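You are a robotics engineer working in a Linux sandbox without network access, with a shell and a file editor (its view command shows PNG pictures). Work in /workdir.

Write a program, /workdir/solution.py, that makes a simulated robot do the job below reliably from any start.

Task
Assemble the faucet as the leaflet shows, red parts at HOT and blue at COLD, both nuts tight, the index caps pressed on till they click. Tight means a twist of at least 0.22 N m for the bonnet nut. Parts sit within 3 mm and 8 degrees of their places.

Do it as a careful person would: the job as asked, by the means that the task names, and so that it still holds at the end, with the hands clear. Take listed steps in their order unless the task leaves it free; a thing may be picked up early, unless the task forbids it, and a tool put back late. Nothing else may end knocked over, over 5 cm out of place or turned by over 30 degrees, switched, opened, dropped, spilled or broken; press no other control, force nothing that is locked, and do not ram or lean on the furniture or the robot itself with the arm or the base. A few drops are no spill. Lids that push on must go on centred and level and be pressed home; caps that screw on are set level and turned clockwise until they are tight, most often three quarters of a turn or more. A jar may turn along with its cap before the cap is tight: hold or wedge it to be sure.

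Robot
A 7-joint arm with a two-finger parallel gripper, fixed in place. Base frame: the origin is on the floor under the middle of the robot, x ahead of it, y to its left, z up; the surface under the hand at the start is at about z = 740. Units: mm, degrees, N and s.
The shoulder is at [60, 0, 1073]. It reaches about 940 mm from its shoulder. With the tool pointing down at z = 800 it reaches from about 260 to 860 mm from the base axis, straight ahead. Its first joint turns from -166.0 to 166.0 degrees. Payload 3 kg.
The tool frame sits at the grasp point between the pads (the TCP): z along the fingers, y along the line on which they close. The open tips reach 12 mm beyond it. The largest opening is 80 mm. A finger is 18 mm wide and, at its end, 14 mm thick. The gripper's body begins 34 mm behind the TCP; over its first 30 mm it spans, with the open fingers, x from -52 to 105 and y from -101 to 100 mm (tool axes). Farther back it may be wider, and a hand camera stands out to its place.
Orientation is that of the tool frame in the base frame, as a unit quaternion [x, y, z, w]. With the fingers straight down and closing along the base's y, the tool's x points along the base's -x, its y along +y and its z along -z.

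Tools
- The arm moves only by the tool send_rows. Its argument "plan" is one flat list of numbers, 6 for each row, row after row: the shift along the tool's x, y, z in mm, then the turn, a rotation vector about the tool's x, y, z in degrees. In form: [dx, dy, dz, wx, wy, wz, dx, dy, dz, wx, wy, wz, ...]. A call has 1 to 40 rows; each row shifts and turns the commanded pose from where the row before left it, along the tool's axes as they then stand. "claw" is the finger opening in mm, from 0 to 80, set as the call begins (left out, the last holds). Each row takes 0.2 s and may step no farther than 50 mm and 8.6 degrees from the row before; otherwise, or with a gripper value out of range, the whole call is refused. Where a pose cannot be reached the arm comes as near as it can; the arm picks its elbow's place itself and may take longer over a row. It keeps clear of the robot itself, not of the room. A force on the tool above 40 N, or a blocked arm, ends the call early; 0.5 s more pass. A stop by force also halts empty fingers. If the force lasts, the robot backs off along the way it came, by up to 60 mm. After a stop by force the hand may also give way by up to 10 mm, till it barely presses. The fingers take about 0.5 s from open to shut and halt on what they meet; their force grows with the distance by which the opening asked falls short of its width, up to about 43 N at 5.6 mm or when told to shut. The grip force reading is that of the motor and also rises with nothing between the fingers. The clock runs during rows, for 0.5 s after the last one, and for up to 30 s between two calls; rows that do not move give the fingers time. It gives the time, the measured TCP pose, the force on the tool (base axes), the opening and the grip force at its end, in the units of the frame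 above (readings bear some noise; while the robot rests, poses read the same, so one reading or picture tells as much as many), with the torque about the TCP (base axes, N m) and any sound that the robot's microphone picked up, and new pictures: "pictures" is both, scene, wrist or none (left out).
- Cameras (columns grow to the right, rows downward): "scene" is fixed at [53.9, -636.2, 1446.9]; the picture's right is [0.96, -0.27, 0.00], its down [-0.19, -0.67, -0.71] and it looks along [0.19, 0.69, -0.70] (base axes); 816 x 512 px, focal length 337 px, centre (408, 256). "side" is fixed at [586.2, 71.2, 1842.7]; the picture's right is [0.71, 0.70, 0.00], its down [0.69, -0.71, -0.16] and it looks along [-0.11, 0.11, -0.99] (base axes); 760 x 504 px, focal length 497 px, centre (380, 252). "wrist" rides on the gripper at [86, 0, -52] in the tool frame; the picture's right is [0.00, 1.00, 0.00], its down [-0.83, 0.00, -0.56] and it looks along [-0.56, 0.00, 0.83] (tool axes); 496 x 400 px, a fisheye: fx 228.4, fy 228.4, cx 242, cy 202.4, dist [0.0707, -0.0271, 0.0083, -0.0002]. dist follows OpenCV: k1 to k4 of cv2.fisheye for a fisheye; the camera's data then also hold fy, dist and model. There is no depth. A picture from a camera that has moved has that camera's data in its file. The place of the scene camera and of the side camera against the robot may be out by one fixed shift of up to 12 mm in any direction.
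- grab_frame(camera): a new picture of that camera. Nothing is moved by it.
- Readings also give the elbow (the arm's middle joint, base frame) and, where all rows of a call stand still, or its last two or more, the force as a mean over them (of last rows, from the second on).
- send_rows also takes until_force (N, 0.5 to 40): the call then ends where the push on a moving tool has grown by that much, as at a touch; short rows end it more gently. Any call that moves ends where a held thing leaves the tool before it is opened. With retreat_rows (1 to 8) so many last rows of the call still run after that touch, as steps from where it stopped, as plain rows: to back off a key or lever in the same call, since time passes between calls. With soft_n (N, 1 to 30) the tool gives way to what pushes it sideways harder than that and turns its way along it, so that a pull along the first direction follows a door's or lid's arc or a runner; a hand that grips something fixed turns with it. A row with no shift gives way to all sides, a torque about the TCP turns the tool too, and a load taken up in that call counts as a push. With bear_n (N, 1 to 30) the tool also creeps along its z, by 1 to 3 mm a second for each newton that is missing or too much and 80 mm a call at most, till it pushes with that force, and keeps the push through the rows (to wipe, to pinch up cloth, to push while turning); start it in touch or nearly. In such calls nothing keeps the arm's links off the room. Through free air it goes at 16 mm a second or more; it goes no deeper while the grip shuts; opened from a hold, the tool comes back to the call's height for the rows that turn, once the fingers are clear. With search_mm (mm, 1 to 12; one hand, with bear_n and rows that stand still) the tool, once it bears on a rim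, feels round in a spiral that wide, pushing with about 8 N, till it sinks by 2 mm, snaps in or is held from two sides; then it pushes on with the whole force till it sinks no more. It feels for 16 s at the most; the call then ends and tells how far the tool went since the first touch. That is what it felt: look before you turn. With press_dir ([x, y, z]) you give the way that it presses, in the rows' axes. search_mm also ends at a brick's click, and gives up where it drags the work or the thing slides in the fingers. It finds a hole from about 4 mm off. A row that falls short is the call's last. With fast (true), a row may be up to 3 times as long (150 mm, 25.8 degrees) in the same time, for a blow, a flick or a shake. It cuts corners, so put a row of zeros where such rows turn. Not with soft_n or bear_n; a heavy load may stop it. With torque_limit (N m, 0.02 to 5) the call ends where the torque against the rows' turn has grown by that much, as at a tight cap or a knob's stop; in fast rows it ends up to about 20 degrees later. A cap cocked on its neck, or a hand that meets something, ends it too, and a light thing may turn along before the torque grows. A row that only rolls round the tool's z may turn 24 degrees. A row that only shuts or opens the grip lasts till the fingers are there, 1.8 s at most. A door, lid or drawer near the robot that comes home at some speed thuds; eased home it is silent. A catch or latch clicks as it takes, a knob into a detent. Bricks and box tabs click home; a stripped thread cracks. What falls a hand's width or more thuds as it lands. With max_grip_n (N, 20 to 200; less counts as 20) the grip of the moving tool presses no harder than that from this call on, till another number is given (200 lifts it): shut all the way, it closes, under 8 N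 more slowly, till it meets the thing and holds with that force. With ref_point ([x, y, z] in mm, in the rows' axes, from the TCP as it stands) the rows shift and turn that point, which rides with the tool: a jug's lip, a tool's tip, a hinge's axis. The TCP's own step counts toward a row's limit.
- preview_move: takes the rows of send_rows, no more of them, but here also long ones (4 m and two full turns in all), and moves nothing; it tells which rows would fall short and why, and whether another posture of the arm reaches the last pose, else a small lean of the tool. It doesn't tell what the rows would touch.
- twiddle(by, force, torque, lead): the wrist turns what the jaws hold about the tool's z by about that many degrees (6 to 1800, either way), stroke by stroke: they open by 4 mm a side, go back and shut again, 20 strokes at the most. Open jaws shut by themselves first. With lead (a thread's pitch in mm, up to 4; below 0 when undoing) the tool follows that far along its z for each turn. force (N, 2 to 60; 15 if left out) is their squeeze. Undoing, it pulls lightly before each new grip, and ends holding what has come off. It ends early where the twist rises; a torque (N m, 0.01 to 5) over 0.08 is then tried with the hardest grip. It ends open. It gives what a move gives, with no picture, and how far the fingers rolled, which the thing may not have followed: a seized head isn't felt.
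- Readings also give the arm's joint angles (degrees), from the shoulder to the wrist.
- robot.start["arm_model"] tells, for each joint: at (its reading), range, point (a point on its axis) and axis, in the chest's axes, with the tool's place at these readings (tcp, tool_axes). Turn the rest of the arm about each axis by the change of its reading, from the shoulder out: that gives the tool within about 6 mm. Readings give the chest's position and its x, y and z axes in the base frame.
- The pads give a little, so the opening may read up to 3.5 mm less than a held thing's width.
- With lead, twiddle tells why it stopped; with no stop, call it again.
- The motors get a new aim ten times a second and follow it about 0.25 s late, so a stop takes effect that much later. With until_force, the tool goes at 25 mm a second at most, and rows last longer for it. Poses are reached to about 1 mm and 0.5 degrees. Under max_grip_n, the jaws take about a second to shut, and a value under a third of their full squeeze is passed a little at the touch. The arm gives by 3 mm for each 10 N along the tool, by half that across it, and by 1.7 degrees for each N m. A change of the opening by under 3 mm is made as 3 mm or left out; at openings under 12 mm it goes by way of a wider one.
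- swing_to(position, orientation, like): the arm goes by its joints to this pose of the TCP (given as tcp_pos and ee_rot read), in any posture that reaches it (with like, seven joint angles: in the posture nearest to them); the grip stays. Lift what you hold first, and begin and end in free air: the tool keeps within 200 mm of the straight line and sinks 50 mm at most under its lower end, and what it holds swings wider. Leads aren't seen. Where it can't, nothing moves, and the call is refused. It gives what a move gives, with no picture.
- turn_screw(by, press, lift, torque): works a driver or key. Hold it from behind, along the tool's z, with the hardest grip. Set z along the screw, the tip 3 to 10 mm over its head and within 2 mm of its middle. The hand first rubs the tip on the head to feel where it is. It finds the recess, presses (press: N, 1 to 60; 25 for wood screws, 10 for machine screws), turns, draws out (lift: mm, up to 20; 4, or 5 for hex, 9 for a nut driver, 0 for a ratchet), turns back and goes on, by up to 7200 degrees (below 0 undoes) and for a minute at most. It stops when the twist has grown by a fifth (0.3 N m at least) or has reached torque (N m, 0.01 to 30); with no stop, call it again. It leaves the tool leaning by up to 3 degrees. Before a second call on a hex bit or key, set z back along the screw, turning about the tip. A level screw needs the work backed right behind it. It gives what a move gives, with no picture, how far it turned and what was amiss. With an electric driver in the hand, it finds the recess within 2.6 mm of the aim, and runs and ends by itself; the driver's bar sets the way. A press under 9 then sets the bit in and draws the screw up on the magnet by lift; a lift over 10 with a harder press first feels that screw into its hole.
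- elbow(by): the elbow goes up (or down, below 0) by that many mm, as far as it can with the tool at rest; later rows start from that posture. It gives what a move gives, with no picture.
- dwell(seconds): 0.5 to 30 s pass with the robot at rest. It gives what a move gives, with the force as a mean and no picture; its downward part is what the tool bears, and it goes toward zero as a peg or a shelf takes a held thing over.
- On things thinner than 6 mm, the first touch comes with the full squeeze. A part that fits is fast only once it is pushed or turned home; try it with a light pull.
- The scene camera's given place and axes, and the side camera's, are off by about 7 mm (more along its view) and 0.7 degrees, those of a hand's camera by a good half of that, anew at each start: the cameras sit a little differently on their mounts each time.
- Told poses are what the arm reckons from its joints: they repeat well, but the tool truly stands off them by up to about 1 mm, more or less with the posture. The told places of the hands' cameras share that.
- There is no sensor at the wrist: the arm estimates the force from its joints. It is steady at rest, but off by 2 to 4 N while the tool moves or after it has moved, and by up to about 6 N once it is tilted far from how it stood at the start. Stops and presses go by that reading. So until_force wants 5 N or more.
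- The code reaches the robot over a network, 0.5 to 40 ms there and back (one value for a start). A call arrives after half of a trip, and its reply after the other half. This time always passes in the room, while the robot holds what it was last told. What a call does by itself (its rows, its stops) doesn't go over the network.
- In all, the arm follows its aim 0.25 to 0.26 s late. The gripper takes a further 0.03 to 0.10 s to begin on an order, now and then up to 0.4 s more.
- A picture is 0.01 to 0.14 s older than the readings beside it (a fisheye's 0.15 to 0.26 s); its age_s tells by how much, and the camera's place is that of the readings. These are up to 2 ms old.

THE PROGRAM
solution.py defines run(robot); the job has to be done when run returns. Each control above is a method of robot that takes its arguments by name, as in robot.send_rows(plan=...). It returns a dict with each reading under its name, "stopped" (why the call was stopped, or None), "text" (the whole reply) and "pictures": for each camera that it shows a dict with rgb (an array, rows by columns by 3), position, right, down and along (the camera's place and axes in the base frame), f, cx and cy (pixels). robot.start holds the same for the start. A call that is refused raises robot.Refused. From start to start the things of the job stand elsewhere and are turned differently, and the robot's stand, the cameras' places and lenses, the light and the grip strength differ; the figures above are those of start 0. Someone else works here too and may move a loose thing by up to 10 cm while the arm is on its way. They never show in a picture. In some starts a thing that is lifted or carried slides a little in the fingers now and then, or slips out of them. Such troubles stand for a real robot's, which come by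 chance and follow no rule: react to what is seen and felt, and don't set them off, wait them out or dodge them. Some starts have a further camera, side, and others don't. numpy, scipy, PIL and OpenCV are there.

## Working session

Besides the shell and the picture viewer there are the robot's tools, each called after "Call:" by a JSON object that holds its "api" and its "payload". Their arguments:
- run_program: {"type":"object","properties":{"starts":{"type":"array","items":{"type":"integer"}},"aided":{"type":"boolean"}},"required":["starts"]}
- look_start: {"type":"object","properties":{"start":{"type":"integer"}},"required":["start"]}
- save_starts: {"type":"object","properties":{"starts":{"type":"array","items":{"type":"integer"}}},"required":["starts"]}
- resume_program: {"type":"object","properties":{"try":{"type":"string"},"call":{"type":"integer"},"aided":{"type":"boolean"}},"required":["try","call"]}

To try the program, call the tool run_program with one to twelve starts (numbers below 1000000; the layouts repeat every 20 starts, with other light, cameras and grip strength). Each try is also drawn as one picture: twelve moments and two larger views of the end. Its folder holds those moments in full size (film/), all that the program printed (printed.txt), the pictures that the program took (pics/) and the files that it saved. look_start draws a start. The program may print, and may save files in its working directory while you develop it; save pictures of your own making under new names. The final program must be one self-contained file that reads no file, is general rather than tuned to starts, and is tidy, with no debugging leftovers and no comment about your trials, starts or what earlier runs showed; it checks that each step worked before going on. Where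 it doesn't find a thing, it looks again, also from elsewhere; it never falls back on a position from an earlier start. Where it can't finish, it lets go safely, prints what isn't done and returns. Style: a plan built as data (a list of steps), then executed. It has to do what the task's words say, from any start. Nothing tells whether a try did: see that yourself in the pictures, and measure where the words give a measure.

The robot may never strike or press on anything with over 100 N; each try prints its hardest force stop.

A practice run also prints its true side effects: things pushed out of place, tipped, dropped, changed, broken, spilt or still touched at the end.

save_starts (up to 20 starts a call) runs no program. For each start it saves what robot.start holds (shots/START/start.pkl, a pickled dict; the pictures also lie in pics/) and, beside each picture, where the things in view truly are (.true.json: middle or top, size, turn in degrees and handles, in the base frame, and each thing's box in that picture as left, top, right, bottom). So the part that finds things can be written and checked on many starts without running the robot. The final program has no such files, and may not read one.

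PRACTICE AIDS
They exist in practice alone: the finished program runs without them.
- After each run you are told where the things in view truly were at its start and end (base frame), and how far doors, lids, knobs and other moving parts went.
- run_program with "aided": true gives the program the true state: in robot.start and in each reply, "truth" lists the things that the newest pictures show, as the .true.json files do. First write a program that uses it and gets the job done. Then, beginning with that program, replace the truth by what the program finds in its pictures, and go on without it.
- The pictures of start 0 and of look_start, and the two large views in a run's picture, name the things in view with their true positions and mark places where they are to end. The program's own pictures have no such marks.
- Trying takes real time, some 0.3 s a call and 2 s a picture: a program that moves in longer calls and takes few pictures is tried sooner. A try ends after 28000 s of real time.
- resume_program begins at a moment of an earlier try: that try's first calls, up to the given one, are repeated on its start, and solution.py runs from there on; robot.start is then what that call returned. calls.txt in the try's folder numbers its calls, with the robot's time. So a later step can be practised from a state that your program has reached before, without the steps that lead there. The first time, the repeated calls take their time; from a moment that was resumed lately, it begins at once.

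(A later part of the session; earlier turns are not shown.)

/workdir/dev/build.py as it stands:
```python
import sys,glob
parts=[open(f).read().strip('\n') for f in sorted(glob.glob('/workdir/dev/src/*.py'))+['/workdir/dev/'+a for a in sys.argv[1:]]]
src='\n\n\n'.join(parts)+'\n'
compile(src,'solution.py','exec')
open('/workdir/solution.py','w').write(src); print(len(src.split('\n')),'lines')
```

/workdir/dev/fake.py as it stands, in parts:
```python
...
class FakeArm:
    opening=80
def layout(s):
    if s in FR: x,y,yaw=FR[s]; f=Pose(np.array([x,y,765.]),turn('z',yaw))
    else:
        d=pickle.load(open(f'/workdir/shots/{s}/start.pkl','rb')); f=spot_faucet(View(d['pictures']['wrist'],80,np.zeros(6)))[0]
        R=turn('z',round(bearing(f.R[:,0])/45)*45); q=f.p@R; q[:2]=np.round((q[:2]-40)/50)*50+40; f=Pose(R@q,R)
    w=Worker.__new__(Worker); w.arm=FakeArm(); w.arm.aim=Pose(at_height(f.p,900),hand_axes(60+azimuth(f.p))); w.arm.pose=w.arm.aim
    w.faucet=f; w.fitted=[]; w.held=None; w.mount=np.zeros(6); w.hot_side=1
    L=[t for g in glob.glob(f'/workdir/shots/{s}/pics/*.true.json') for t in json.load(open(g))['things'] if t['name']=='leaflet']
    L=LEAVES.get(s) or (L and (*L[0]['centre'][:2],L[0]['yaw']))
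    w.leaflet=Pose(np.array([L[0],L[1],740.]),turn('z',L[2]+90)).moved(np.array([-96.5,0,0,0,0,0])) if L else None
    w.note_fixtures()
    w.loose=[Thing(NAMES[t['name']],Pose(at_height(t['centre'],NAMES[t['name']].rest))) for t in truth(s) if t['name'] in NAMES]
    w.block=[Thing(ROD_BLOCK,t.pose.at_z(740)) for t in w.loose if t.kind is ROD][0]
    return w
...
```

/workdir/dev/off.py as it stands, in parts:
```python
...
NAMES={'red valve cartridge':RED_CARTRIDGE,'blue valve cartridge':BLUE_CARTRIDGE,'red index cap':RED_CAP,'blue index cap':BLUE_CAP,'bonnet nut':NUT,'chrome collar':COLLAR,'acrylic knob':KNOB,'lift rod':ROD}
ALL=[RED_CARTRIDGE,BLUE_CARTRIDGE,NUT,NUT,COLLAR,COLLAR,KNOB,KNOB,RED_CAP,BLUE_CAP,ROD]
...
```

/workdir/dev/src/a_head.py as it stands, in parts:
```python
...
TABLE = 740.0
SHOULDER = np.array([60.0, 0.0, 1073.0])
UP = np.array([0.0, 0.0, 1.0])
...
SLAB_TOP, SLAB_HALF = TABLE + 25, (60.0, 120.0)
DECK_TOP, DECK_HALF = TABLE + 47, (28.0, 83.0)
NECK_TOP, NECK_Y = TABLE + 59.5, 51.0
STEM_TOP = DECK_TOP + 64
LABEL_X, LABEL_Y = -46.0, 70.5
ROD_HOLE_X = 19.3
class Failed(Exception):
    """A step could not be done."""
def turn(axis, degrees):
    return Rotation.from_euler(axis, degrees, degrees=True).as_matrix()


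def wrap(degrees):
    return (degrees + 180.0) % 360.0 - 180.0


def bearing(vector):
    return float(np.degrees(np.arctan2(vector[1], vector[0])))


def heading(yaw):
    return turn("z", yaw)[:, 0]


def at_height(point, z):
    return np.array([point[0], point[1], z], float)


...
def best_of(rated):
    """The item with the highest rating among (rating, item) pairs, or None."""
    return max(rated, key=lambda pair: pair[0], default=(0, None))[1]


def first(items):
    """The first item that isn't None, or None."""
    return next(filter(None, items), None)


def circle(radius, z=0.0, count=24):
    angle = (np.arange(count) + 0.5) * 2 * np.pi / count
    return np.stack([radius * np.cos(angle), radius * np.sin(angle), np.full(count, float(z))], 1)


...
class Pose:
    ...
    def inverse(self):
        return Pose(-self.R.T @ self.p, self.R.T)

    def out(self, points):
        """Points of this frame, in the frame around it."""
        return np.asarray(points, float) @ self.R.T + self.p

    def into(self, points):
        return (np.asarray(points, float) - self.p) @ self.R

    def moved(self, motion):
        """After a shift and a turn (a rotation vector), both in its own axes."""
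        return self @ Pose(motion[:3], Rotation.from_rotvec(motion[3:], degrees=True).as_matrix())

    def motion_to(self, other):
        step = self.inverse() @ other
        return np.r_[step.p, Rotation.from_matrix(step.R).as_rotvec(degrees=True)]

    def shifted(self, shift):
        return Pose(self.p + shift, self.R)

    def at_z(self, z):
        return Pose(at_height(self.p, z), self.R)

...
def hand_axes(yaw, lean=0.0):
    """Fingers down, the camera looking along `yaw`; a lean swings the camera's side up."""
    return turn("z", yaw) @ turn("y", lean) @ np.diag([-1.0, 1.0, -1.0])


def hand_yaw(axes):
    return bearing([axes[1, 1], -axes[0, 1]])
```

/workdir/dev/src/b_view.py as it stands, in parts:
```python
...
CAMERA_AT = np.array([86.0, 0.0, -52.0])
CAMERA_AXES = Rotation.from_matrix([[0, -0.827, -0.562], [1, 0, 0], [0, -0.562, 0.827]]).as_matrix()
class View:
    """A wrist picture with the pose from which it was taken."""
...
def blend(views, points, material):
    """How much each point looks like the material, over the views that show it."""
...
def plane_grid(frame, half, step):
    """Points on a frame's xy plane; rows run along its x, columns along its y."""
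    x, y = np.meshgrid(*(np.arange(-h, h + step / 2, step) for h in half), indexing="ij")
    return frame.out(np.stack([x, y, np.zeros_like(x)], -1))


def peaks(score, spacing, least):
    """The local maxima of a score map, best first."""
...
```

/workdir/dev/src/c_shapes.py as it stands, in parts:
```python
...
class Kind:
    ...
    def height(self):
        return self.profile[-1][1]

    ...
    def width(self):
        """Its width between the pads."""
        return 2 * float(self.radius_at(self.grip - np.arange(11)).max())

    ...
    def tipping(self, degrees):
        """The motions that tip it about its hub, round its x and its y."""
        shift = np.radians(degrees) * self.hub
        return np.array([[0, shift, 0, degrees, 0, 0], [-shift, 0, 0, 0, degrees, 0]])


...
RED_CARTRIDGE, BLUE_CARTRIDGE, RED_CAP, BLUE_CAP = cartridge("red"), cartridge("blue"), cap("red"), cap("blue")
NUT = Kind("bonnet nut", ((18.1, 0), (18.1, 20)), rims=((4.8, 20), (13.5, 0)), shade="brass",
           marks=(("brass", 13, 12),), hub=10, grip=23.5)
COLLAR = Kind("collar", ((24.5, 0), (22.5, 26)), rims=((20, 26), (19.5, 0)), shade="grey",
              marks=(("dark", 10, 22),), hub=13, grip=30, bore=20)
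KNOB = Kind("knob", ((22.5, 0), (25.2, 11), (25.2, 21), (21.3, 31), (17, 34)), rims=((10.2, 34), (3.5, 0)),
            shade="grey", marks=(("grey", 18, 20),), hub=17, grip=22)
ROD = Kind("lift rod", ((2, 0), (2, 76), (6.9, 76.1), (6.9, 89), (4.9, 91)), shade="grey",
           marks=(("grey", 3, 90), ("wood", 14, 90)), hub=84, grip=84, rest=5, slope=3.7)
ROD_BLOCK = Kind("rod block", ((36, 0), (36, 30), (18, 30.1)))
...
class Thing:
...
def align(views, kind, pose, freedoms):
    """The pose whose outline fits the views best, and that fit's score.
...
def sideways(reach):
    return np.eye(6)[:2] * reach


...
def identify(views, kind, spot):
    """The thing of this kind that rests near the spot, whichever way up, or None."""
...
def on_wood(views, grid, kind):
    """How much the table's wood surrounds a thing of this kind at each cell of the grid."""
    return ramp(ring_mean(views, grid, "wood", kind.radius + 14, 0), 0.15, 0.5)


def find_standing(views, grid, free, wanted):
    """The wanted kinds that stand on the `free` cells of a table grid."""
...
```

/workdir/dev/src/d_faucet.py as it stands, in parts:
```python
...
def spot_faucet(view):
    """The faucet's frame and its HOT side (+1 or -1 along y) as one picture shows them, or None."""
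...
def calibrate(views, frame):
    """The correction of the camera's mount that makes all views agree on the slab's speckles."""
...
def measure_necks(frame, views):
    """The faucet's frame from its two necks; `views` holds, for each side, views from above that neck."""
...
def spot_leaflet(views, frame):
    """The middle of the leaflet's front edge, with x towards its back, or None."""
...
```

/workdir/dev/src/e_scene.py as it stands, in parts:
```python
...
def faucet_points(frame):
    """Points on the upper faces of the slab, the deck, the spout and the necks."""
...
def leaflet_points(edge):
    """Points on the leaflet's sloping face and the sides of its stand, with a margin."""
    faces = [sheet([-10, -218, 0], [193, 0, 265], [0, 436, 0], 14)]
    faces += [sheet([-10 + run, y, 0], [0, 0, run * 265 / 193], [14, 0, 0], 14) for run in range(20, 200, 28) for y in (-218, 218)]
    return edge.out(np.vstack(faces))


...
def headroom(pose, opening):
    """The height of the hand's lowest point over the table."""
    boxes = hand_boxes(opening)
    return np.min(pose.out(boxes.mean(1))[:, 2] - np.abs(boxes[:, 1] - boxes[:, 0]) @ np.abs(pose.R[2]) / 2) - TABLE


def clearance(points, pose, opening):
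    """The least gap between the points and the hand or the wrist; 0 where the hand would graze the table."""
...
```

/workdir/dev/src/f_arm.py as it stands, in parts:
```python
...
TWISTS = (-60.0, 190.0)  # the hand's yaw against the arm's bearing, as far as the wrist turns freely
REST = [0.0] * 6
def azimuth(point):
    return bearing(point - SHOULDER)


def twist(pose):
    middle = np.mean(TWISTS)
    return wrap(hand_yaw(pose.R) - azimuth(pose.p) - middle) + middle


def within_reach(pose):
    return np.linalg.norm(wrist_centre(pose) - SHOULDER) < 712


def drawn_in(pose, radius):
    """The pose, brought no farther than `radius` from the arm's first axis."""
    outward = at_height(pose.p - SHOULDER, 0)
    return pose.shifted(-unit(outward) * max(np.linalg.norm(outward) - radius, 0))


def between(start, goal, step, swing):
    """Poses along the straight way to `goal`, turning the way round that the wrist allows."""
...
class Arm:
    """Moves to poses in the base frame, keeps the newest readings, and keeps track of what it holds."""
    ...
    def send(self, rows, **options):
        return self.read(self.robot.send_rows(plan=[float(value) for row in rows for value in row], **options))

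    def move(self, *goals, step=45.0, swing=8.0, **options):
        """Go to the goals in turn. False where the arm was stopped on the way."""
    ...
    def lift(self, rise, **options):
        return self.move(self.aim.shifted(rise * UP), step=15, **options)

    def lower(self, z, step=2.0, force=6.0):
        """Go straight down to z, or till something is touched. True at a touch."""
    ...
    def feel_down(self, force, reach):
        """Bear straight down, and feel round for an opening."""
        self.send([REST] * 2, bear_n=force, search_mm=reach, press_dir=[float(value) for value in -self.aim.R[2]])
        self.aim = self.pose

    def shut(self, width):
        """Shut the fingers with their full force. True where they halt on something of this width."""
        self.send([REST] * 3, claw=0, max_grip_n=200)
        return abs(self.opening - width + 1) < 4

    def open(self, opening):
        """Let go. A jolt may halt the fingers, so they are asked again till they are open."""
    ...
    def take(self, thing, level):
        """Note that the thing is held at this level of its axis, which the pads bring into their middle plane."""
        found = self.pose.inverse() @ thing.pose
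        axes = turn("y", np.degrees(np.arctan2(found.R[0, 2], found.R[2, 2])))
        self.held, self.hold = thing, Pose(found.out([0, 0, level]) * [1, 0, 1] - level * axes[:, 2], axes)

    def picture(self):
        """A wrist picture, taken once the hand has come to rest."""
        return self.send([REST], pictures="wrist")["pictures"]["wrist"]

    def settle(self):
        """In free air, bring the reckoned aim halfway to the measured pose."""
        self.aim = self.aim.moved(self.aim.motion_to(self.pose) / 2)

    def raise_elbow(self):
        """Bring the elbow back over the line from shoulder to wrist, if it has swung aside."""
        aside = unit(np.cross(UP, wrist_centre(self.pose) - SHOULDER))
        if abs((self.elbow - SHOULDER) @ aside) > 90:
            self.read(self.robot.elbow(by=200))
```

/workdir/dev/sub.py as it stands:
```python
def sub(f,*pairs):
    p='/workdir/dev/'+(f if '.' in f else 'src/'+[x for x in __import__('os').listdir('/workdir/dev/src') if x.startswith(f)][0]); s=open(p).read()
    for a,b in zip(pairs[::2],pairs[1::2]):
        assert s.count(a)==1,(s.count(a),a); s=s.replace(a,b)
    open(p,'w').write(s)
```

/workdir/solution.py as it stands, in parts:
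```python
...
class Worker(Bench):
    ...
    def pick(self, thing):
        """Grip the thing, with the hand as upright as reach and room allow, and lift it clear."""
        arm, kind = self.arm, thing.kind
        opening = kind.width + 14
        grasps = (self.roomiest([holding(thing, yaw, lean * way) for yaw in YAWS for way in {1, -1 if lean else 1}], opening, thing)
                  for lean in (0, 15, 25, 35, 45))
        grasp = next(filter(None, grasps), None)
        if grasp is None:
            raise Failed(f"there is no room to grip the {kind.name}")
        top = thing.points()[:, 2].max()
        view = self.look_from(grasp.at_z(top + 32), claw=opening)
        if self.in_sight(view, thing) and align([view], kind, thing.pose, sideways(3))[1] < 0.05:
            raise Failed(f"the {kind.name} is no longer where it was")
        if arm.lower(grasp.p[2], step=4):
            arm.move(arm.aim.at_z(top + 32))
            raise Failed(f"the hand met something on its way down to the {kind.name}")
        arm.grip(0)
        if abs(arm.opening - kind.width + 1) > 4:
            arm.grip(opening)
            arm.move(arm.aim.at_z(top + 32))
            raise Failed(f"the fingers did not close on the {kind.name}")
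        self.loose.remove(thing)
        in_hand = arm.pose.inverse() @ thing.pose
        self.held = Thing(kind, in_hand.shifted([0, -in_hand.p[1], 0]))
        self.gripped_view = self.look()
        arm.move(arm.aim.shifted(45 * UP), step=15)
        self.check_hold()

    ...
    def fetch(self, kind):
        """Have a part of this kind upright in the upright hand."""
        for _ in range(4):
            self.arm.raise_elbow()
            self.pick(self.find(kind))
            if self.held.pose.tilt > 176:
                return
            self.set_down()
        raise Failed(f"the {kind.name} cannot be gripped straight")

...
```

```bash
cd /workdir/dev && python - <<'E'
from sub import sub
sub('f','''    def shut(self, width):
        """Shut the fingers with their full force. True where they halt on something of this width."""
        self.send([REST] * 3, claw=0, max_grip_n=200)''','''    def shut(self, width, force=200):
        """Shut the fingers. True where they halt on something of this width."""
        self.send([REST] * 3, claw=0, max_grip_n=force)''')
E
cat > src/g_bench.py <<'E'
# ---------------------------------------------------------------- looking and moving at the bench

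YAWS = range(0, 360, 10)
LOOK_HEIGHT = TABLE + 192  # of the camera, for a close look; the fingertips then clear the finished faucet
SURVEY_HEIGHT = TABLE + 340
CROSSING_HEIGHT = TABLE + 115  # of the TCP, at the least; the fingertips then clear any loose part


class Bench:
    """What is known of the table, and the arm's safe ways over it."""

    def __init__(self, robot, parts):
        self.arm = Arm(robot)
        self.mount, self.wood = np.zeros(6), None
        self.faucet = self.leaflet = self.hot_side = self.block = None
        self.fixtures = np.zeros((0, 3))
        self.wanted = list(parts)  # the kinds that are not fitted yet
        self.loose, self.fitted = [], []
        self.barred = []  # poses that the arm failed to get to

    def obstacles(self, without=None):
        things = self.loose + self.fitted + [self.block]
        return np.vstack([self.fixtures] + [thing.points() for thing in things if thing not in (None, without, self.arm.held)])

    def may_reach(self, pose):
        return within_reach(pose) and TWISTS[0] <= twist(pose) <= TWISTS[1] and not any(
            np.linalg.norm(pose.motion_to(other)) < 25 for other in self.barred)

    def roomiest(self, ways, opening, thing=None, least=4.0):
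        """Of the ways (lists of poses), the one with ample room that needs the least turning; or None.

        `thing` is gripped at a way's first pose and taken along.
        """
        points, now, rated = self.obstacles(thing), twist(self.arm.aim), []
        for way in ways:
            if not all(map(self.may_reach, way)) or clearance(points, way[0], opening) < least:
                continue
            gap = min(clearance(points, pose, opening) for pose in way)
            loads = [Thing(thing.kind, pose @ way[0].inverse() @ thing.pose) for pose in way[1:] if thing]
            if gap >= least and all(load.gap(points) > -2 for load in loads):
                rated.append((min(gap, 16) - 0.005 * abs(twist(way[0]) - now) - (twist(way[0]) / 70 - 1) ** 2, way))
        return best_of(rated)

    def way_to(self, goal):
        """Poses to pass on the way: up, across by the lowest and shortest clear route, and down."""
        arm, points = self.arm, self.obstacles()

        def clear(pose):
            return within_reach(pose) and clearance(points, pose, arm.opening) > 10 and not (
                arm.held and Thing(arm.held.kind, pose @ arm.hold).gap(points) < 10)

        if not len(points):
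            return [goal]
        for rise, radius in sorted(product(range(0, 330, 30), (900, 740, 640, 540)), key=lambda way: way[0] - way[1] / 4):
            up, over = (pose.at_z(max(pose.p[2], CROSSING_HEIGHT + rise)) for pose in (arm.aim, goal))
            way = [up, drawn_in(up, radius), drawn_in(over, radius), over]
            if all(clear(pose) for a, b in zip(way, way[1:]) for pose in between(a, b, 20, 10)):
                return way + [goal]
        return None

    def travel(self, goal, **options):
        way = self.way_to(goal)
        if not (way and self.arm.move(*way, **options)):
            self.barred.append(goal)
            raise Failed("the arm was stopped on its way" if way else "there is no clear way for the hand")

    def look(self):
        return View(self.arm.picture(), self.arm.opening, self.mount, self.wood)

    def look_from(self, pose, **options):
        self.travel(pose, **options)
        view = self.look()
        self.arm.settle()
        return view

    def camera_at(self, point, yaw):
        axes = hand_axes(yaw)
        return Pose(point - axes @ (CAMERA_AT + CAMERA_AXES @ self.mount[:3]), axes)

    def over_table(self, x, y, z, yaw=0.0):
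        """The pose that puts the camera over a place given in the faucet's frame."""
        return drawn_in(self.camera_at(at_height(self.faucet.out([x, y, 0]), z), bearing(self.faucet.R[:, 0]) + yaw), 770)

    def in_sight(self, eye, thing):
        """Whether nothing else stands between the eye and the thing."""
        line = np.linspace(thing.hub, eye, 40)[4:]
        return cKDTree(line).query(self.obstacles(thing))[0].min() > thing.kind.radius / 2 + 4

    def look_at(self, thing, offsets=(0, 86, 150), yaws=YAWS):
        """A close view of the thing, with the camera set back by the first offset that will do; or None."""
        for offset, radius, rise in product(offsets, (900, 780), (0, 60)):
            above = at_height(thing.hub, LOOK_HEIGHT + rise)
            poses = (drawn_in(self.camera_at(above - offset * heading(yaw), yaw), radius) for yaw in yaws)
            way = self.roomiest(([pose] for pose in poses if self.in_sight(pose.out(CAMERA_AT), thing)), 80, least=12)
            if way:
                return self.look_from(way[0])
        return None

    def look_round(self, thing):
        """Slanting views of the thing from two sides, as far as there is room for them."""
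        views = [self.look_at(thing, (130, 86))]
        across = [yaw for yaw in YAWS if 60 < abs(wrap(yaw - hand_yaw(self.arm.aim.R))) < 120]
        return list(filter(None, views + [self.look_at(thing, (130, 86), across)]))

    def find_faucet(self):
        """Spot the faucet, from the start pose or on a sweep round the robot, and confirm it from above."""
        arm = self.arm
        found = spot_faucet(View(arm.robot.start["pictures"]["wrist"], arm.robot.start["opening"], self.mount))
        arm.move(arm.aim.at_z(max(arm.aim.p[2], SURVEY_HEIGHT - 20)), claw=80)
        for sweep in (None, 20, 60, -25, 100, -65, 0, 40, 80):
            if sweep is not None:
                place = at_height(SHOULDER + 450 * heading(sweep), SURVEY_HEIGHT + 20)
                found = spot_faucet(self.look_from(Pose(place, hand_axes(sweep))))
            if found:
                self.faucet = found[0]
                view = self.look_from(self.over_table(-110, 0, SURVEY_HEIGHT))
                found = spot_faucet(view)
            if found:
                (self.faucet, self.hot_side), self.wood = found, view.wood
                return view
        raise Failed("the faucet is nowhere to be seen")

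    def map_table(self):
        """Find the faucet, calibrate the camera on it, and find the leaflet and the loose parts."""
        wide = [self.find_faucet()]
        wide += [self.look_from(self.over_table(-170, y, z)) for y, z in
                 ((300, SURVEY_HEIGHT), (-300, SURVEY_HEIGHT), (0, SURVEY_HEIGHT - 80))]
        self.note_fixtures(wide)
        close = {1: [], -1: []}
        for side, yaw in ((1, -45), (-1, 5), (1, 135), (-1, 185)):
            neck = at_height(self.faucet.out([0, side * NECK_Y, 0]), LOOK_HEIGHT)
            close[side].append(self.look_from(self.camera_at(neck, azimuth(neck) + yaw)))
        for _ in range(2):
            self.mount = calibrate(wide + close[1] + close[-1], self.faucet)
            self.faucet = measure_necks(self.faucet, close)
        self.note_fixtures(wide)
        self.note_parts(wide)

    def note_fixtures(self, views):
        self.leaflet = spot_leaflet(views, self.faucet)
        self.fixtures = np.vstack([faucet_points(self.faucet)] + ([leaflet_points(self.leaflet)] if self.leaflet else []))

    def floor(self, points):
        """The points, brought down to the deck, the slab or the table beneath them."""
        offset = np.abs(self.faucet.into(points)[..., :2])
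        z = np.select([(offset < DECK_HALF).all(-1), (offset < SLAB_HALF).all(-1)], [DECK_TOP, SLAB_TOP], TABLE)
        return np.concatenate([points[..., :2], z[..., None]], -1)

    def table_grid(self):
        """Points over the whole table, and which of them lie clear of the leaflet."""
        grid = plane_grid(Pose(at_height(self.faucet.out([30, 0, 0]), TABLE), self.faucet.R), (300, 570), 3)
        if self.leaflet is None:
            return grid, np.ones(grid.shape[:2], bool)
        return grid, (np.abs(self.leaflet.into(grid)[..., :2] - [96, 0]) > (96, 210)).any(-1)

    def note_parts(self, views):
        grid, clear = self.table_grid()
        found = find_standing(views, grid, clear & (self.floor(grid)[..., 2] == TABLE), self.wanted)
        self.loose = sorted(found, key=lambda thing: np.linalg.norm(thing.pose.p - self.faucet.p))
        for thing in self.loose:
            if thing.kind is ROD:
                self.block = Thing(ROD_BLOCK, thing.pose.at_z(TABLE))

    def survey(self, round_):
        """Look the table over again, from other places in each round."""
        x, shift, yaw = ((-170, 0, 0), (-40, 60, 60), (-200, -60, 0))[round_ % 3]
        views = [self.look_from(self.over_table(x, y + shift, SURVEY_HEIGHT, yaw)) for y in (300, 0, -300)]
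        self.note_parts(views)
        return views

    def suspects(self, views, kind):
        """Guesses at a fallen part: where its material shows and nothing that is known explains that."""
        grid, clear = self.table_grid()
        floor = self.floor(grid)
        likely = cv2.GaussianBlur(blend(views, floor + kind.radius * UP, kind.shade), (0, 0), kind.radius / 6)
        if kind.shade == "grey":
            likely *= on_wood(views, grid, kind)
        marks = [circle(10) + [x, side * y, 0] for x, y in ((0, NECK_Y), (LABEL_X, LABEL_Y - 8), (LABEL_X, LABEL_Y + 8))
                 for side in (-1, 1)]
        known = np.vstack([self.faucet.out(np.vstack(marks))] + [thing.points() for thing in self.loose + self.fitted])
        clear &= cKDTree(known[:, :2]).query(grid[..., :2], distance_upper_bound=20)[0] > 12
        return [Thing(kind, Pose(floor[cell])) for cell in peaks(likely, 15, 0.15) if clear[cell]][:4]

    def measure(self, thing):
        """Look at the thing from close by, and note where and how it rests. False where it is not there."""
        kind = thing.kind
        for _ in range(3):
            view = self.look_at(thing)
            seen = view and identify([view], kind, self.floor(thing.hub))
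            if not seen:
                return False
            moved, thing.pose = np.linalg.norm((seen.hub - thing.hub)[:2]), seen.pose
            if moved < 7:
                break
        if not thing.upright:
            seen = identify([view] + self.look_round(thing), kind, self.floor(thing.hub))
            thing.pose = (seen or thing).pose
        elif kind is ROD:
            self.block = Thing(ROD_BLOCK, thing.pose.at_z(TABLE))
            thing.pose = align([view] + self.look_round(thing), ROD, thing.pose, ROD.tipping(8))[0]
        return bool(seen)

    def find(self, kind):
        """A loose thing of this kind, measured from close by. Where it is gone, the table is looked over again."""
        candidates = [thing for thing in self.loose if thing.kind is kind][:1]
        for round_ in range(4):
            if round_:
                views = self.survey(round_ - 1)
                candidates = [thing for thing in self.loose if thing.kind is kind] + self.suspects(views, kind)
            for thing in candidates:
                self.loose = [other for other in self.loose if other is not thing]
                if self.measure(thing):
                    self.loose.insert(0, thing)
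                    return thing
        raise Failed(f"no {kind.name} is to be seen")
E
cat > src/h_work.py <<'E'
# ---------------------------------------------------------------- handling the parts

PLAY = 11.0  # by which the open fingers are wider than a part


def grip_level(thing):
    """Where along its axis the thing is gripped."""
    return thing.kind.grip - 6 if thing.upright else max(thing.kind.hub, thing.kind.grip - 10)


def holding(thing, yaw, lean):
    """The hand's pose for gripping a resting thing."""
    axes = hand_axes(yaw, lean)
    pose = Pose(thing.pose.out([0, 0, grip_level(thing)]) - 6 * axes[:, 2], axes)
    tips = pose.out([[-9, 0, 12], [9, 0, 12]])[:, 2].min()
    return pose.shifted(max(thing.points()[:, 2].min() + (2.5 if thing.lying else 5) - tips, 0) * UP)


def grasps(thing):
    """Groups of poses to grip the thing from, the best first: those with the hand nearest to its top."""
    if thing.lying:
        along = bearing(thing.pose.R[:, 2])
        choices = [[(along + (180 if lean < 0 else 0), lean)] for lean in (45, 35, -25, 20, -10, 0)]
    elif thing.upright:
        choices = [list(product(YAWS, {lean, -lean})) for lean in (0, 15, 25, 35, 45)]
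    else:
        choices = [list(product(YAWS, [lean])) for lean in (45, 35, 25)]
    return ([holding(thing, yaw, lean) for yaw, lean in group] for group in choices)


def rising(pose, top):
    """Poses from this one straight up to the height `top`."""
    return [pose.at_z(z) for z in np.linspace(pose.p[2], top, 5)]


class Handler(Bench):
    """Takes loose parts up and sets them down."""

    def come_down(self, thing, hover, goal):
        """Bring the open hand over the thing, see that it is still there, and go down to the goal's height."""
        kind = thing.kind
        view = self.look_from(hover, claw=kind.width + PLAY)
        if self.in_sight(view.camera.p, thing) and align([view], kind, thing.pose, sideways(3))[1] < 0.05:
            raise Failed(f"the {kind.name} is no longer where it was")
        if self.arm.lower(goal.p[2], step=4):
            self.barred.append(goal)
            self.arm.move(self.arm.aim.at_z(hover.p[2]))
            raise Failed(f"the hand met something on its way down to the {kind.name}")

    def pinch(self, thing):
        if not self.arm.shut(thing.kind.width):
            self.arm.open(thing.kind.width + PLAY)
            raise Failed(f"the fingers did not close on the {thing.kind.name}")
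        self.arm.take(thing, grip_level(thing))

    def pick(self, thing):
        """Grip the thing and lift it clear. False where the hand has no room for that."""
        top, least = thing.points()[:, 2].max() + 32, 2 if thing.lying else 4
        way = first(self.roomiest((rising(pose, top) for pose in group), thing.kind.width + PLAY, thing, least)
                    for group in grasps(thing))
        if way:
            self.come_down(thing, way[-1], way[0])
            self.pinch(thing)
            self.gripped_view = self.look()
            self.arm.lift(45)
        return bool(way)

    def draw_out(self, thing):
        """Reach in low, take a hemmed-in thing with the very fingertips, and slide it into the open."""
        arm, top = self.arm, thing.points()[:, 2].max() + 45

        def ways(lean, pull):
            for yaw in range(0, 360, 5):
                inner = holding(thing, yaw, lean).shifted(12 * heading(yaw))
                way = [inner.shifted(back * heading(yaw)) for back in range(0, pull + 1, 10)]
                if self.faucet.into(thing.hub + pull * heading(yaw))[0] > FRONT_LIMIT:
                    yield way[:-1] + rising(way[-1], top)

        way = first(self.roomiest(ways(lean, pull), thing.kind.width + PLAY, thing, least)
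                    for least, pull, lean in product((4, 1), (80, 40), (35, 45, 50)))
        if way is None or thing.lying:
            raise Failed(f"there is no room to grip the {thing.kind.name}")
        inner, outer, hover = way[0], way[-5], way[-1]
        self.come_down(thing, hover, outer)
        try:
            if not arm.move(inner, step=4, until_force=6):
                self.barred.append(inner)
                raise Failed(f"the hand met something on its way in to the {thing.kind.name}")
            self.pinch(thing)
            arm.move(inner.shifted(1.5 * UP), outer.shifted(1.5 * UP), step=6)
            arm.lower(outer.p[2] - 1)
        finally:
            arm.open(thing.kind.width + PLAY)
            arm.move(outer, hover, step=15)

    def let_go(self, top):
        """Open the fingers and rise to the height `top`."""
        arm, thing = self.arm, self.arm.held
        arm.open(thing.kind.width + PLAY)
        arm.move(arm.aim.at_z(top), step=20)

    def free_spots(self):
        """Spots on the table that the upright hand reaches well, the near and roomy ones first."""
        middle = Pose(at_height(self.faucet.out([-70, 0, 0]), TABLE), self.faucet.R)
        spots = plane_grid(middle, (120, 380), 20).reshape(-1, 3)
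        spots = spots[np.abs(np.linalg.norm((spots - SHOULDER)[:, :2], axis=1) - 560) < 150]
        gaps = cKDTree(self.obstacles()[:, :2]).query(spots[:, :2])[0] - self.arm.held.kind.radius
        order = np.argsort(np.linalg.norm(spots - self.arm.pose.p, axis=1) - 8 * np.minimum(gaps, 60))
        return spots[order][gaps[order] > 10][:40:4]

    def set_down(self):
        """Put the held thing on a free spot, as nearly upright as the hand can lean; the rod is laid flat."""
        arm, thing = self.arm, self.arm.held
        opening, aimed_tilt = thing.kind.width + PLAY, 90 if thing.kind is ROD else 0

        def resting(yaw, lean):
            """The hand's pose that has the thing's hub over the origin and its lowest point on that level."""
            load = Thing(thing.kind, Pose(np.zeros(3), hand_axes(yaw, lean)) @ arm.hold)
            return Pose(-at_height(load.hub, load.points()[:, 2].min()), hand_axes(yaw, lean))

        leans = [lean for lean in range(-60, 61, 5) if headroom(resting(0, lean).shifted(TABLE * UP), opening) > 3]
        leans.sort(key=lambda lean: abs((resting(0, lean) @ arm.hold).tilt - aimed_tilt))
        way = first(self.roomiest((rising(resting(yaw, lean).shifted(spot), CROSSING_HEIGHT) for yaw in YAWS), opening)
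                    for lean, spot in product(leans, self.free_spots()))
        if way is None:
            raise Failed(f"there is no free spot for the {thing.kind.name}")
        self.travel(way[0].shifted(25 * UP))
        arm.lower(way[0].p[2] - 6)
        self.let_go(CROSSING_HEIGHT)

    def fetch(self, kind):
        """Have a part of this kind upright in the upright hand; the rod may be held at a slant."""
        for _ in range(5):
            self.arm.raise_elbow()
            thing = self.find(kind)
            if not self.pick(thing):
                self.draw_out(thing)
            elif self.arm.hold.tilt > (125 if kind is ROD else 176):
                return
            else:
                self.set_down()
        raise Failed(f"the {kind.name} cannot be gripped straight")
E
cat > src/i_job.py <<'E'
# ---------------------------------------------------------------- the job

ATTEMPTS = 5
NUT_TWIST = 0.38  # the 0.22 N m asked, and a margin for the noise in the reading
NUT_TURN = 900  # a nut turns freely for at least this far
PALM_LIMIT = TABLE + 79.5  # the lowest TCP height at which the palm clears a seated cartridge's stem
CLEAR_HEIGHT = TABLE + 145  # of the TCP, over the finished faucet


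class Worker(Handler):
    """Does the steps of the plan."""

    def place_of(self, step):
        x, y = {"HOT": (0, self.hot_side * NECK_Y), "COLD": (0, -self.hot_side * NECK_Y), "centre": (ROD_HOLE_X, 0)}[step.place]
        return at_height(self.faucet.out([x, y, 0]), step.foot)

    def insert(self, step):
        """Carry the held part over its place and lower it home; where it catches, feel for the way in."""
        arm, kind, place = self.arm, step.kind, self.place_of(step)
        seats = [Pose(place, turn("z", yaw)) @ arm.hold.inverse() for yaw in YAWS]
        way = self.roomiest(([seat.at_z(max(seat.p[2], PALM_LIMIT))] for seat in seats), kind.width + PLAY, least=1)
        if way is None:
            raise Failed(f"there is no room for the hand at {step.place}")
        seat, home = way[0], seats[0].p[2]
        self.carried_view = self.look_from(seat.at_z(home + step.mouth - step.foot + 16))
        arm.clicks = 0
        bottom = max(home - 2, PALM_LIMIT)
        arm.move(seat.at_z(arm.aim.p[2] - 6))
        for coax in (lambda: arm.lower(bottom), lambda: arm.lower(bottom, step=1, force=10),
                     lambda: arm.feel_down(8, 4), lambda: arm.lower(bottom)):
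            coax()
            if arm.pose.p[2] < seat.p[2] + step.slack:
                return
        raise Failed(f"the {kind.name} does not go into its place")

    def fit(self, step):
        self.fetch(step.kind)
        self.insert(step)
        thing = self.arm.held
        self.let_go(CLEAR_HEIGHT)
        thing.pose = Pose(self.place_of(step))
        self.left_view = self.look()
        self.loose.remove(thing)
        self.wanted.remove(step.kind)
        self.fitted.append(thing)

    def tighten(self, step):
        """Screw the nut down in strokes, till it has three times stood a twist well over the one asked."""
        arm, place, opening = self.arm, at_height(self.place_of(step), PALM_LIMIT), NUT.width + PLAY
        start, end = (Pose(place, hand_axes(azimuth(place) + yaw)) for yaw in (TWISTS[1] - 20, TWISTS[0] + 20))
        self.travel(start.shifted(40 * UP), claw=opening)
        if arm.lower(place[2], step=4) and arm.pose.p[2] > place[2] + 2:
            raise Failed("the hand met something on its way down to the nut")
        turned = proofs = 0
        for _ in range(20):
            arm.move(start, swing=20)
            gripped = arm.shut(NUT.width, force=35)
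            if gripped:
                arm.move(end, swing=10, torque_limit=NUT_TWIST)
                stroke = twist(start) - twist(arm.pose)
                turned += stroke
                proofs += "torque grew" in arm.text and (turned > NUT_TURN or stroke < 70)
            arm.open(opening)
            if proofs == 3 or not gripped:
                break
        arm.move(arm.aim.at_z(CLEAR_HEIGHT))
        if proofs < 3:
            raise Failed("the nut does not get tight" if gripped else "the fingers did not close on the nut")

    def press(self, step):
        """Press the cap with the closed fingertips till it has clicked and is right down."""
        arm, home = self.arm, self.place_of(step) + (step.kind.height + 12) * UP
        way = self.roomiest(([Pose(home + 14 * UP, hand_axes(yaw))] for yaw in YAWS), 0)
        if way is None:
            raise Failed(f"there is no room for the hand at {step.place}")
        self.travel(way[0], claw=0)
        idle = arm.force[2]
        arm.lower(home[2] - 4, force=5)
        for _ in range(12):
            push = arm.force[2] - idle
            if push > (18 if arm.clicks else 32):
                break
            arm.move(arm.aim.shifted(-2 * UP), step=1)
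        down = abs(arm.pose.p[2] - home[2]) < 2.5
        arm.move(arm.aim.at_z(CLEAR_HEIGHT))
        if not (arm.clicks and down):
            raise Failed(f"the {step.kind.name} did not click home")

    def map(self, step):
        self.map_table()

    def withdraw(self, step):
        self.travel(drawn_in(self.arm.aim.at_z(SURVEY_HEIGHT - 60), 520))

    def carry_out(self, step):
        """Try the step till it has worked; each try begins with an empty hand."""
        for _ in range(ATTEMPTS):
            try:
                if self.arm.held:
                    self.arm.lift(70)
                    self.set_down()
                getattr(self, step.action)(step)
                return True
            except (Failed, self.arm.robot.Refused) as trouble:
                print(f"{step}: {trouble}")
        return False


@dataclass(frozen=True)
class Step:
    action: str
    kind: Kind = None
    place: str = ""
    foot: float = 0.0  # the height of the part's foot once the step is done
    mouth: float = STEM_TOP  # the height at which its foot first meets what takes it
    slack: float = 4.0  # by how much it may feel higher than that and still be home

    def __str__(self):
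        return f"{self.action} the {self.kind.name} at {self.place}" if self.kind else self.action


PLAN = [
    Step("map"),
    Step("fit", RED_CARTRIDGE, "HOT", DECK_TOP, mouth=NECK_TOP),
    Step("fit", BLUE_CARTRIDGE, "COLD", DECK_TOP, mouth=NECK_TOP),
    Step("fit", NUT, "HOT", DECK_TOP + 12),
    Step("tighten", NUT, "HOT", DECK_TOP + 8),
    Step("fit", NUT, "COLD", DECK_TOP + 12),
    Step("tighten", NUT, "COLD", DECK_TOP + 8),
    Step("fit", COLLAR, "HOT", DECK_TOP),
    Step("fit", COLLAR, "COLD", DECK_TOP),
    Step("fit", KNOB, "HOT", DECK_TOP + 28),
    Step("fit", KNOB, "COLD", DECK_TOP + 28),
    Step("fit", RED_CAP, "HOT", DECK_TOP + 59, slack=2),
    Step("press", RED_CAP, "HOT", DECK_TOP + 57),
    Step("fit", BLUE_CAP, "COLD", DECK_TOP + 59, slack=2),
    Step("press", BLUE_CAP, "COLD", DECK_TOP + 57),
    Step("fit", ROD, "centre", SLAB_TOP, mouth=DECK_TOP + 3),
]


def run(robot):
    worker = Worker(robot, [step.kind for step in PLAN if step.action == "fit"])
    for index, step in enumerate(PLAN):
        if not worker.carry_out(step):
            print("Not done:", "; ".join(map(str, PLAN[index:])))
            break
    worker.carry_out(Step("withdraw"))
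E
python - <<'E'
from sub import sub
sub('a','ROD_HOLE_X = 19.3\n','ROD_HOLE_X = 19.3\nFRONT_LIMIT = -215.0  # parts are kept behind this x, well clear of the table\'s edge\n')
E
git -C /workdir status 2>/dev/null | head -1; python build.py
```

```text
1263 lines
```

```bash
cd /workdir/dev && cat > log.py <<'E'
import pickle, sys, traceback, builtins
_run = run
def run(robot):
    np.set_printoptions(suppress=True, precision=1, linewidth=200)
    STD=('time_s','tcp_pos','ee_rot','ft_force','wrist_torque','opening','grasp_force','joint angles','elbow','joints allow','chest','mean force','stops so far')
    NM={'red valve cartridge':RED_CARTRIDGE,'blue valve cartridge':BLUE_CARTRIDGE,'red index cap':RED_CAP,'blue index cap':BLUE_CAP,'bonnet nut':NUT,'chrome collar':COLLAR,'acrylic knob':KNOB,'lift rod':ROD}
    out=open('log.txt','w'); calls=[]; W=[]; state={}
    def note(*a): builtins.print(*a,file=out); out.flush()
    def both(*a): builtins.print('[%d]'%(len(calls)-1),*a); note('**',*a)
    globals()['print']=both; globals()['note']=lambda *a: note('**',*a)
    init=Bench.__init__
    def init2(self,*a): W.append(self); init(self,*a)
    Bench.__init__=init2
    read=Arm.read
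    def read2(self,r):
        h=self.held
        try: return read(self,r)
        finally: logit(self,r,h)
    def logit(self,r,h):
        f=sys._getframe(2); st=[]
        while f:
            if f.f_code.co_filename==read.__code__.co_filename and f.f_code.co_name not in('run','send','read2','picture','<genexpr>','<listcomp>','<lambda>','carry_out','map'): st.append(f.f_code.co_name)
            f=f.f_back
        ex=[l[:150].replace('the force on the tool changed by as much as was asked','touch').split('; the commanded')[0] for l in r['text'].split('\n') if not l.startswith(STD)]
        hs=''
        if h and r.get('truth'):
            mid=self.hold.out([0,0,h.kind.height/2]); want=self.pose.out(mid); c=[t for t in r['truth'] if NM.get(t['name']) is h.kind]
            if c:
                t=min(c,key=lambda t:np.linalg.norm(t['centre']-want)); d=self.pose.into(t['centre'])-mid; dt=t['tilt']-(self.pose@self.hold).tilt
                hs='held %s off %s tilt %s/%.0f'%(h.kind.name,d,t['tilt'],dt)
                if self.held and state.get('h') is self.hold and (np.linalg.norm(d-state['d'])>2.2 or abs(dt-state['t'])>2.5): builtins.print('[%d] SLIDE'%len(calls),'<'.join(st[:3]),hs,'was',state['d'],'%.0f'%state['t'])
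                state.update(h=self.hold,d=d,t=dt)
        note(len(calls),'%.1f'%r['time_s'],'<'.join(st),self.pose.p,'tw %.0f ln %.0f'%(twist(self.pose),180-self.pose.tilt),'o %.1f/%.0f'%(r['opening'],r['grasp_force']),'F',self.force,'Tz %.2f'%r['wrist_torque'][2],'q3 %.0f'%r['joint angles'][2],hs,'|'.join(ex))
        odd=[e for e in ex if not e.endswith('touch') and 'snap' not in e and 'tighten' not in st and 'raise_elbow' not in st or 'heard' in e and 'snap' not in e or 'limit at' in e]
        if odd: builtins.print('[%d]'%len(calls),'<'.join(st[-3:]),self.pose.p,'|'.join(odd).replace('the tool went since the first touch','search')[:90])
        pic=(r.get('pictures') or {}).get('wrist')
        calls.append(dict(st=st,t=r['time_s'],p=self.pose.p,R=self.pose.R,opening=r['opening'],truth=r.get('truth'),text=ex,held=h and (h.kind.name,self.hold.p,self.hold.R),
            pic=pic and dict(pic,rgb=cv2.imencode('.png',np.asarray(pic['rgb']))[1])))
    Arm.read=read2
    try: _run(robot)
    except Exception: builtins.print(traceback.format_exc()[-900:])
    w=W[0]
    pickle.dump(dict(calls=calls,mount=w.mount,wood=w.wood,hot=w.hot_side,frame=w.faucet and (w.faucet.p,w.faucet.R),leaflet=w.leaflet and (w.leaflet.p,w.leaflet.R)),open('log.pkl','wb'))
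E
python - <<'E'
from sub import sub
sub('fake.py','''    opening=80
''','''    opening=80; held=None; hold=None
''','w.fitted=[]; w.held=None;','w.fitted=[]; w.barred=[];','''    w.note_fixtures()
''','''    w.fixtures=np.vstack([faucet_points(w.faucet)] + ([leaflet_points(w.leaflet)] if w.leaflet else []))
''','at_height(t[\'centre\'],NAMES[t[\'name\']].rest)','at_height(t[\'centre\'],740+NAMES[t[\'name\']].rest)')
E
cat > t25.py <<'E'
from fake import *
import time
print([(k.name,round(k.width,1)) for k in set(ALL)])
class Stop(Exception): pass
def cd(self,thing,hover,goal): raise Stop(goal)
Handler.come_down=cd
for s in range(20):
    w=layout(s); out=[]; t0=time.time()
    for k in ALL:
        th=min((t for t in w.loose if t.kind is k),key=lambda t:np.linalg.norm(t.pose.p-w.faucet.p))
        how=''
        try:
            w.pick(th); how='D'; w.draw_out(th)
        except Stop as e:
            ln=180-e.args[0].tilt
            if ln>1 or how: out.append('%s %s%d tw%d'%(k.name,how,round(ln),twist(e.args[0])))
        except Failed as e: out.append('!!'+str(e))
        w.loose.remove(th)
    print(s,'%.1fs'%(time.time()-t0),out)
E
python t25.py
```

```text
[('bonnet nut', 36.2), ('collar', 45.9), ('blue cartridge', 8.0), ('red cap', 18.8), ('blue cap', 18.8), ('red cartridge', 8.0), ('lift rod', 13.8), ('knob', 50.4)]
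0 1.0s ['bonnet nut 25 tw38']
1 1.0s ['knob 15 tw63']
2 0.9s ['bonnet nut 15 tw47', 'blue cap 15 tw152']
3 1.2s ['!!there is no room to grip the bonnet nut', 'bonnet nut 15 tw46', 'knob 15 tw184']
4 1.0s ['blue cartridge 45 tw19', 'knob 15 tw157']
5 1.0s []
6 1.0s ['blue cartridge 15 tw64', 'bonnet nut 15 tw121', 'bonnet nut 15 tw55']
7 0.9s ['red cartridge 15 tw126']
8 1.2s []
9 1.1s []
10 1.1s ['bonnet nut 15 tw62']
11 0.8s ['collar 15 tw64']
12 1.3s ['collar D35 tw142']
13 1.4s ['collar D45 tw188', 'knob 15 tw74']
14 1.1s []
15 0.8s []
16 0.9s ['knob 45 tw132']
17 0.9s ['red cartridge 15 tw52', 'bonnet nut 15 tw141']
18 1.0s ['blue cartridge 35 tw18', 'collar 15 tw26']
19 0.8s []
```

```bash
cd /workdir/dev && cat > t26.py <<'E'
from fake import *
for back in (0,3,6,10):
    w=layout(3); w.leaflet=w.leaflet.moved(np.array([back,0,0,0,0,0.])); w.fixtures=np.vstack([faucet_points(w.faucet),leaflet_points(w.leaflet)])
    w.loose=[t for t in w.loose if 'cart' not in t.kind.name]
    th=max((t for t in w.loose if t.kind is NUT),key=lambda t:np.linalg.norm(t.pose.p-SHOULDER))
    pts=w.obstacles(th); top=th.points()[:,2].max()+45
    if not back: print(th.pose.p,w.faucet.into(th.pose.p),w.leaflet.into(th.pose.p))
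    for lean in (35,45,50,55):
        R=[]
        for yaw in range(0,360,5):
            inner=holding(th,yaw,lean).shifted(12*heading(yaw))
            if not w.may_reach(inner): continue
            for pull in (80,40):
                way=[inner.shifted(b*heading(yaw)) for b in range(0,pull+1,10)]; way=way[:-1]+rising(way[-1],top)
                g=[clearance(pts,p,NUT.width+PLAY) for p in way]
                lg=min(Thing(NUT,p@way[0].inverse()@th.pose).gap(pts) for p in way[1:])
                R.append((round(min(g),1),yaw,pull,round(g[0],1),int(np.argmin(g)),round(lg,1),all(map(w.may_reach,way)),round(twist(inner))))
        print(back,lean,sorted(R)[::-1][:3])
E
python t26.py
```

```text
[901. 252. 740.] [211. 162. -25.] [ 81.89 259.59   0.  ]
0 35 [(np.float64(0.0), 205, 80, np.float64(0.0), 0, np.float64(-8.6), True, 188), (np.float64(0.0), 205, 40, np.float64(0.0), 0, np.float64(4.8), True, 188), (np.float64(0.0), 200, 80, np.float64(0.0), 0, np.float64(-7.5), True, 183)]
0 45 [(np.float64(0.0), 185, 80, np.float64(0.0), 0, np.float64(12.5), True, 168), (np.float64(0.0), 185, 40, np.float64(0.0), 0, np.float64(18.0), True, 168), (np.float64(0.0), 175, 80, np.float64(0.0), 0, np.float64(23.9), True, 158)]
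0 50 [(np.float64(-0.0), 155, 80, np.float64(-0.0), 0, np.float64(27.2), True, 138), (np.float64(-0.0), 155, 40, np.float64(-0.0), 0, np.float64(27.2), True, 138), (np.float64(-6.9), 160, 80, np.float64(-6.9), 0, np.float64(26.4), True, 143)]
0 55 [(0.0, 185, 80, 0.0, 0, np.float64(12.5), True, 168), (0.0, 180, 80, 0.0, 0, np.float64(19.5), True, 163), (0.0, 175, 80, 0.0, 0, np.float64(23.9), True, 158)]
3 35 [(np.float64(0.0), 205, 80, np.float64(0.0), 0, np.float64(-8.6), True, 188), (np.float64(0.0), 205, 40, np.float64(0.0), 0, np.float64(4.8), True, 188), (np.float64(0.0), 200, 80, np.float64(0.0), 0, np.float64(-7.7), True, 183)]
3 45 [(np.float64(0.0), 185, 80, np.float64(0.0), 0, np.float64(12.4), True, 168), (np.float64(0.0), 185, 40, np.float64(0.0), 0, np.float64(17.9), True, 168), (np.float64(0.0), 175, 80, np.float64(0.0), 0, np.float64(23.9), True, 158)]
3 50 [(np.float64(-0.0), 155, 80, np.float64(-0.0), 0, np.float64(27.4), True, 138), (np.float64(-0.0), 155, 40, np.float64(-0.0), 0, np.float64(27.4), True, 138), (np.float64(-6.9), 160, 80, np.float64(-6.9), 0, np.float64(26.5), True, 143)]
3 55 [(0.0, 185, 80, 0.0, 0, np.float64(12.4), True, 168), (0.0, 180, 80, 0.0, 0, np.float64(19.3), True, 163), (0.0, 175, 80, 0.0, 0, np.float64(23.9), True, 158)]
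6 35 [(np.float64(0.0), 205, 80, np.float64(0.0), 0, np.float64(-9.0), True, 188), (np.float64(0.0), 205, 40, np.float64(0.0), 0, np.float64(4.8), True, 188), (np.float64(0.0), 200, 80, np.float64(0.0), 0, np.float64(-7.1), True, 183)]
6 45 [(np.float64(0.0), 185, 80, np.float64(0.0), 0, np.float64(12.4), True, 168), (np.float64(0.0), 185, 40, np.float64(0.0), 0, np.float64(18.0), True, 168), (np.float64(0.0), 175, 80, np.float64(0.0), 0, np.float64(23.8), True, 158)]
6 50 [(np.float64(-0.0), 155, 80, np.float64(-0.0), 0, np.float64(27.2), True, 138), (np.float64(-0.0), 155, 40, np.float64(-0.0), 0, np.float64(27.2), True, 138), (np.float64(-6.9), 160, 80, np.float64(-6.9), 0, np.float64(26.4), True, 143)]
6 55 [(0.0, 185, 80, 0.0, 0, np.float64(12.4), True, 168), (0.0, 180, 80, 0.0, 0, np.float64(19.4), True, 163), (0.0, 175, 80, 0.0, 0, np.float64(23.8), True, 158)]
10 35 [(np.float64(0.0), 205, 80, np.float64(0.0), 0, np.float64(-9.0), True, 188), (np.float64(0.0), 205, 40, np.float64(0.0), 0, np.float64(4.8), True, 188), (np.float64(0.0), 200, 80, np.float64(0.0), 0, np.float64(-7.8), True, 183)]
10 45 [(np.float64(2.2), 160, 80, np.float64(2.2), 0, np.float64(26.6), True, 143), (np.float64(2.2), 160, 40, np.float64(2.2), 0, np.float64(26.6), True, 143), (np.float64(0.0), 185, 80, np.float64(0.0), 0, np.float64(12.5), True, 168)]
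10 50 [(np.float64(-0.0), 155, 80, np.float64(-0.0), 0, np.float64(27.4), True, 138), (np.float64(-0.0), 155, 40, np.float64(-0.0), 0, np.float64(27.4), True, 138), (np.float64(-6.9), 160, 80, np.float64(-6.9), 0, np.float64(26.6), True, 143)]
10 55 [(0.0, 185, 80, 0.0, 0, np.float64(12.5), True, 168), (0.0, 180, 80, 0.0, 0, np.float64(19.4), True, 163), (0.0, 175, 80, 0.0, 0, np.float64(24.0), True, 158)]
```

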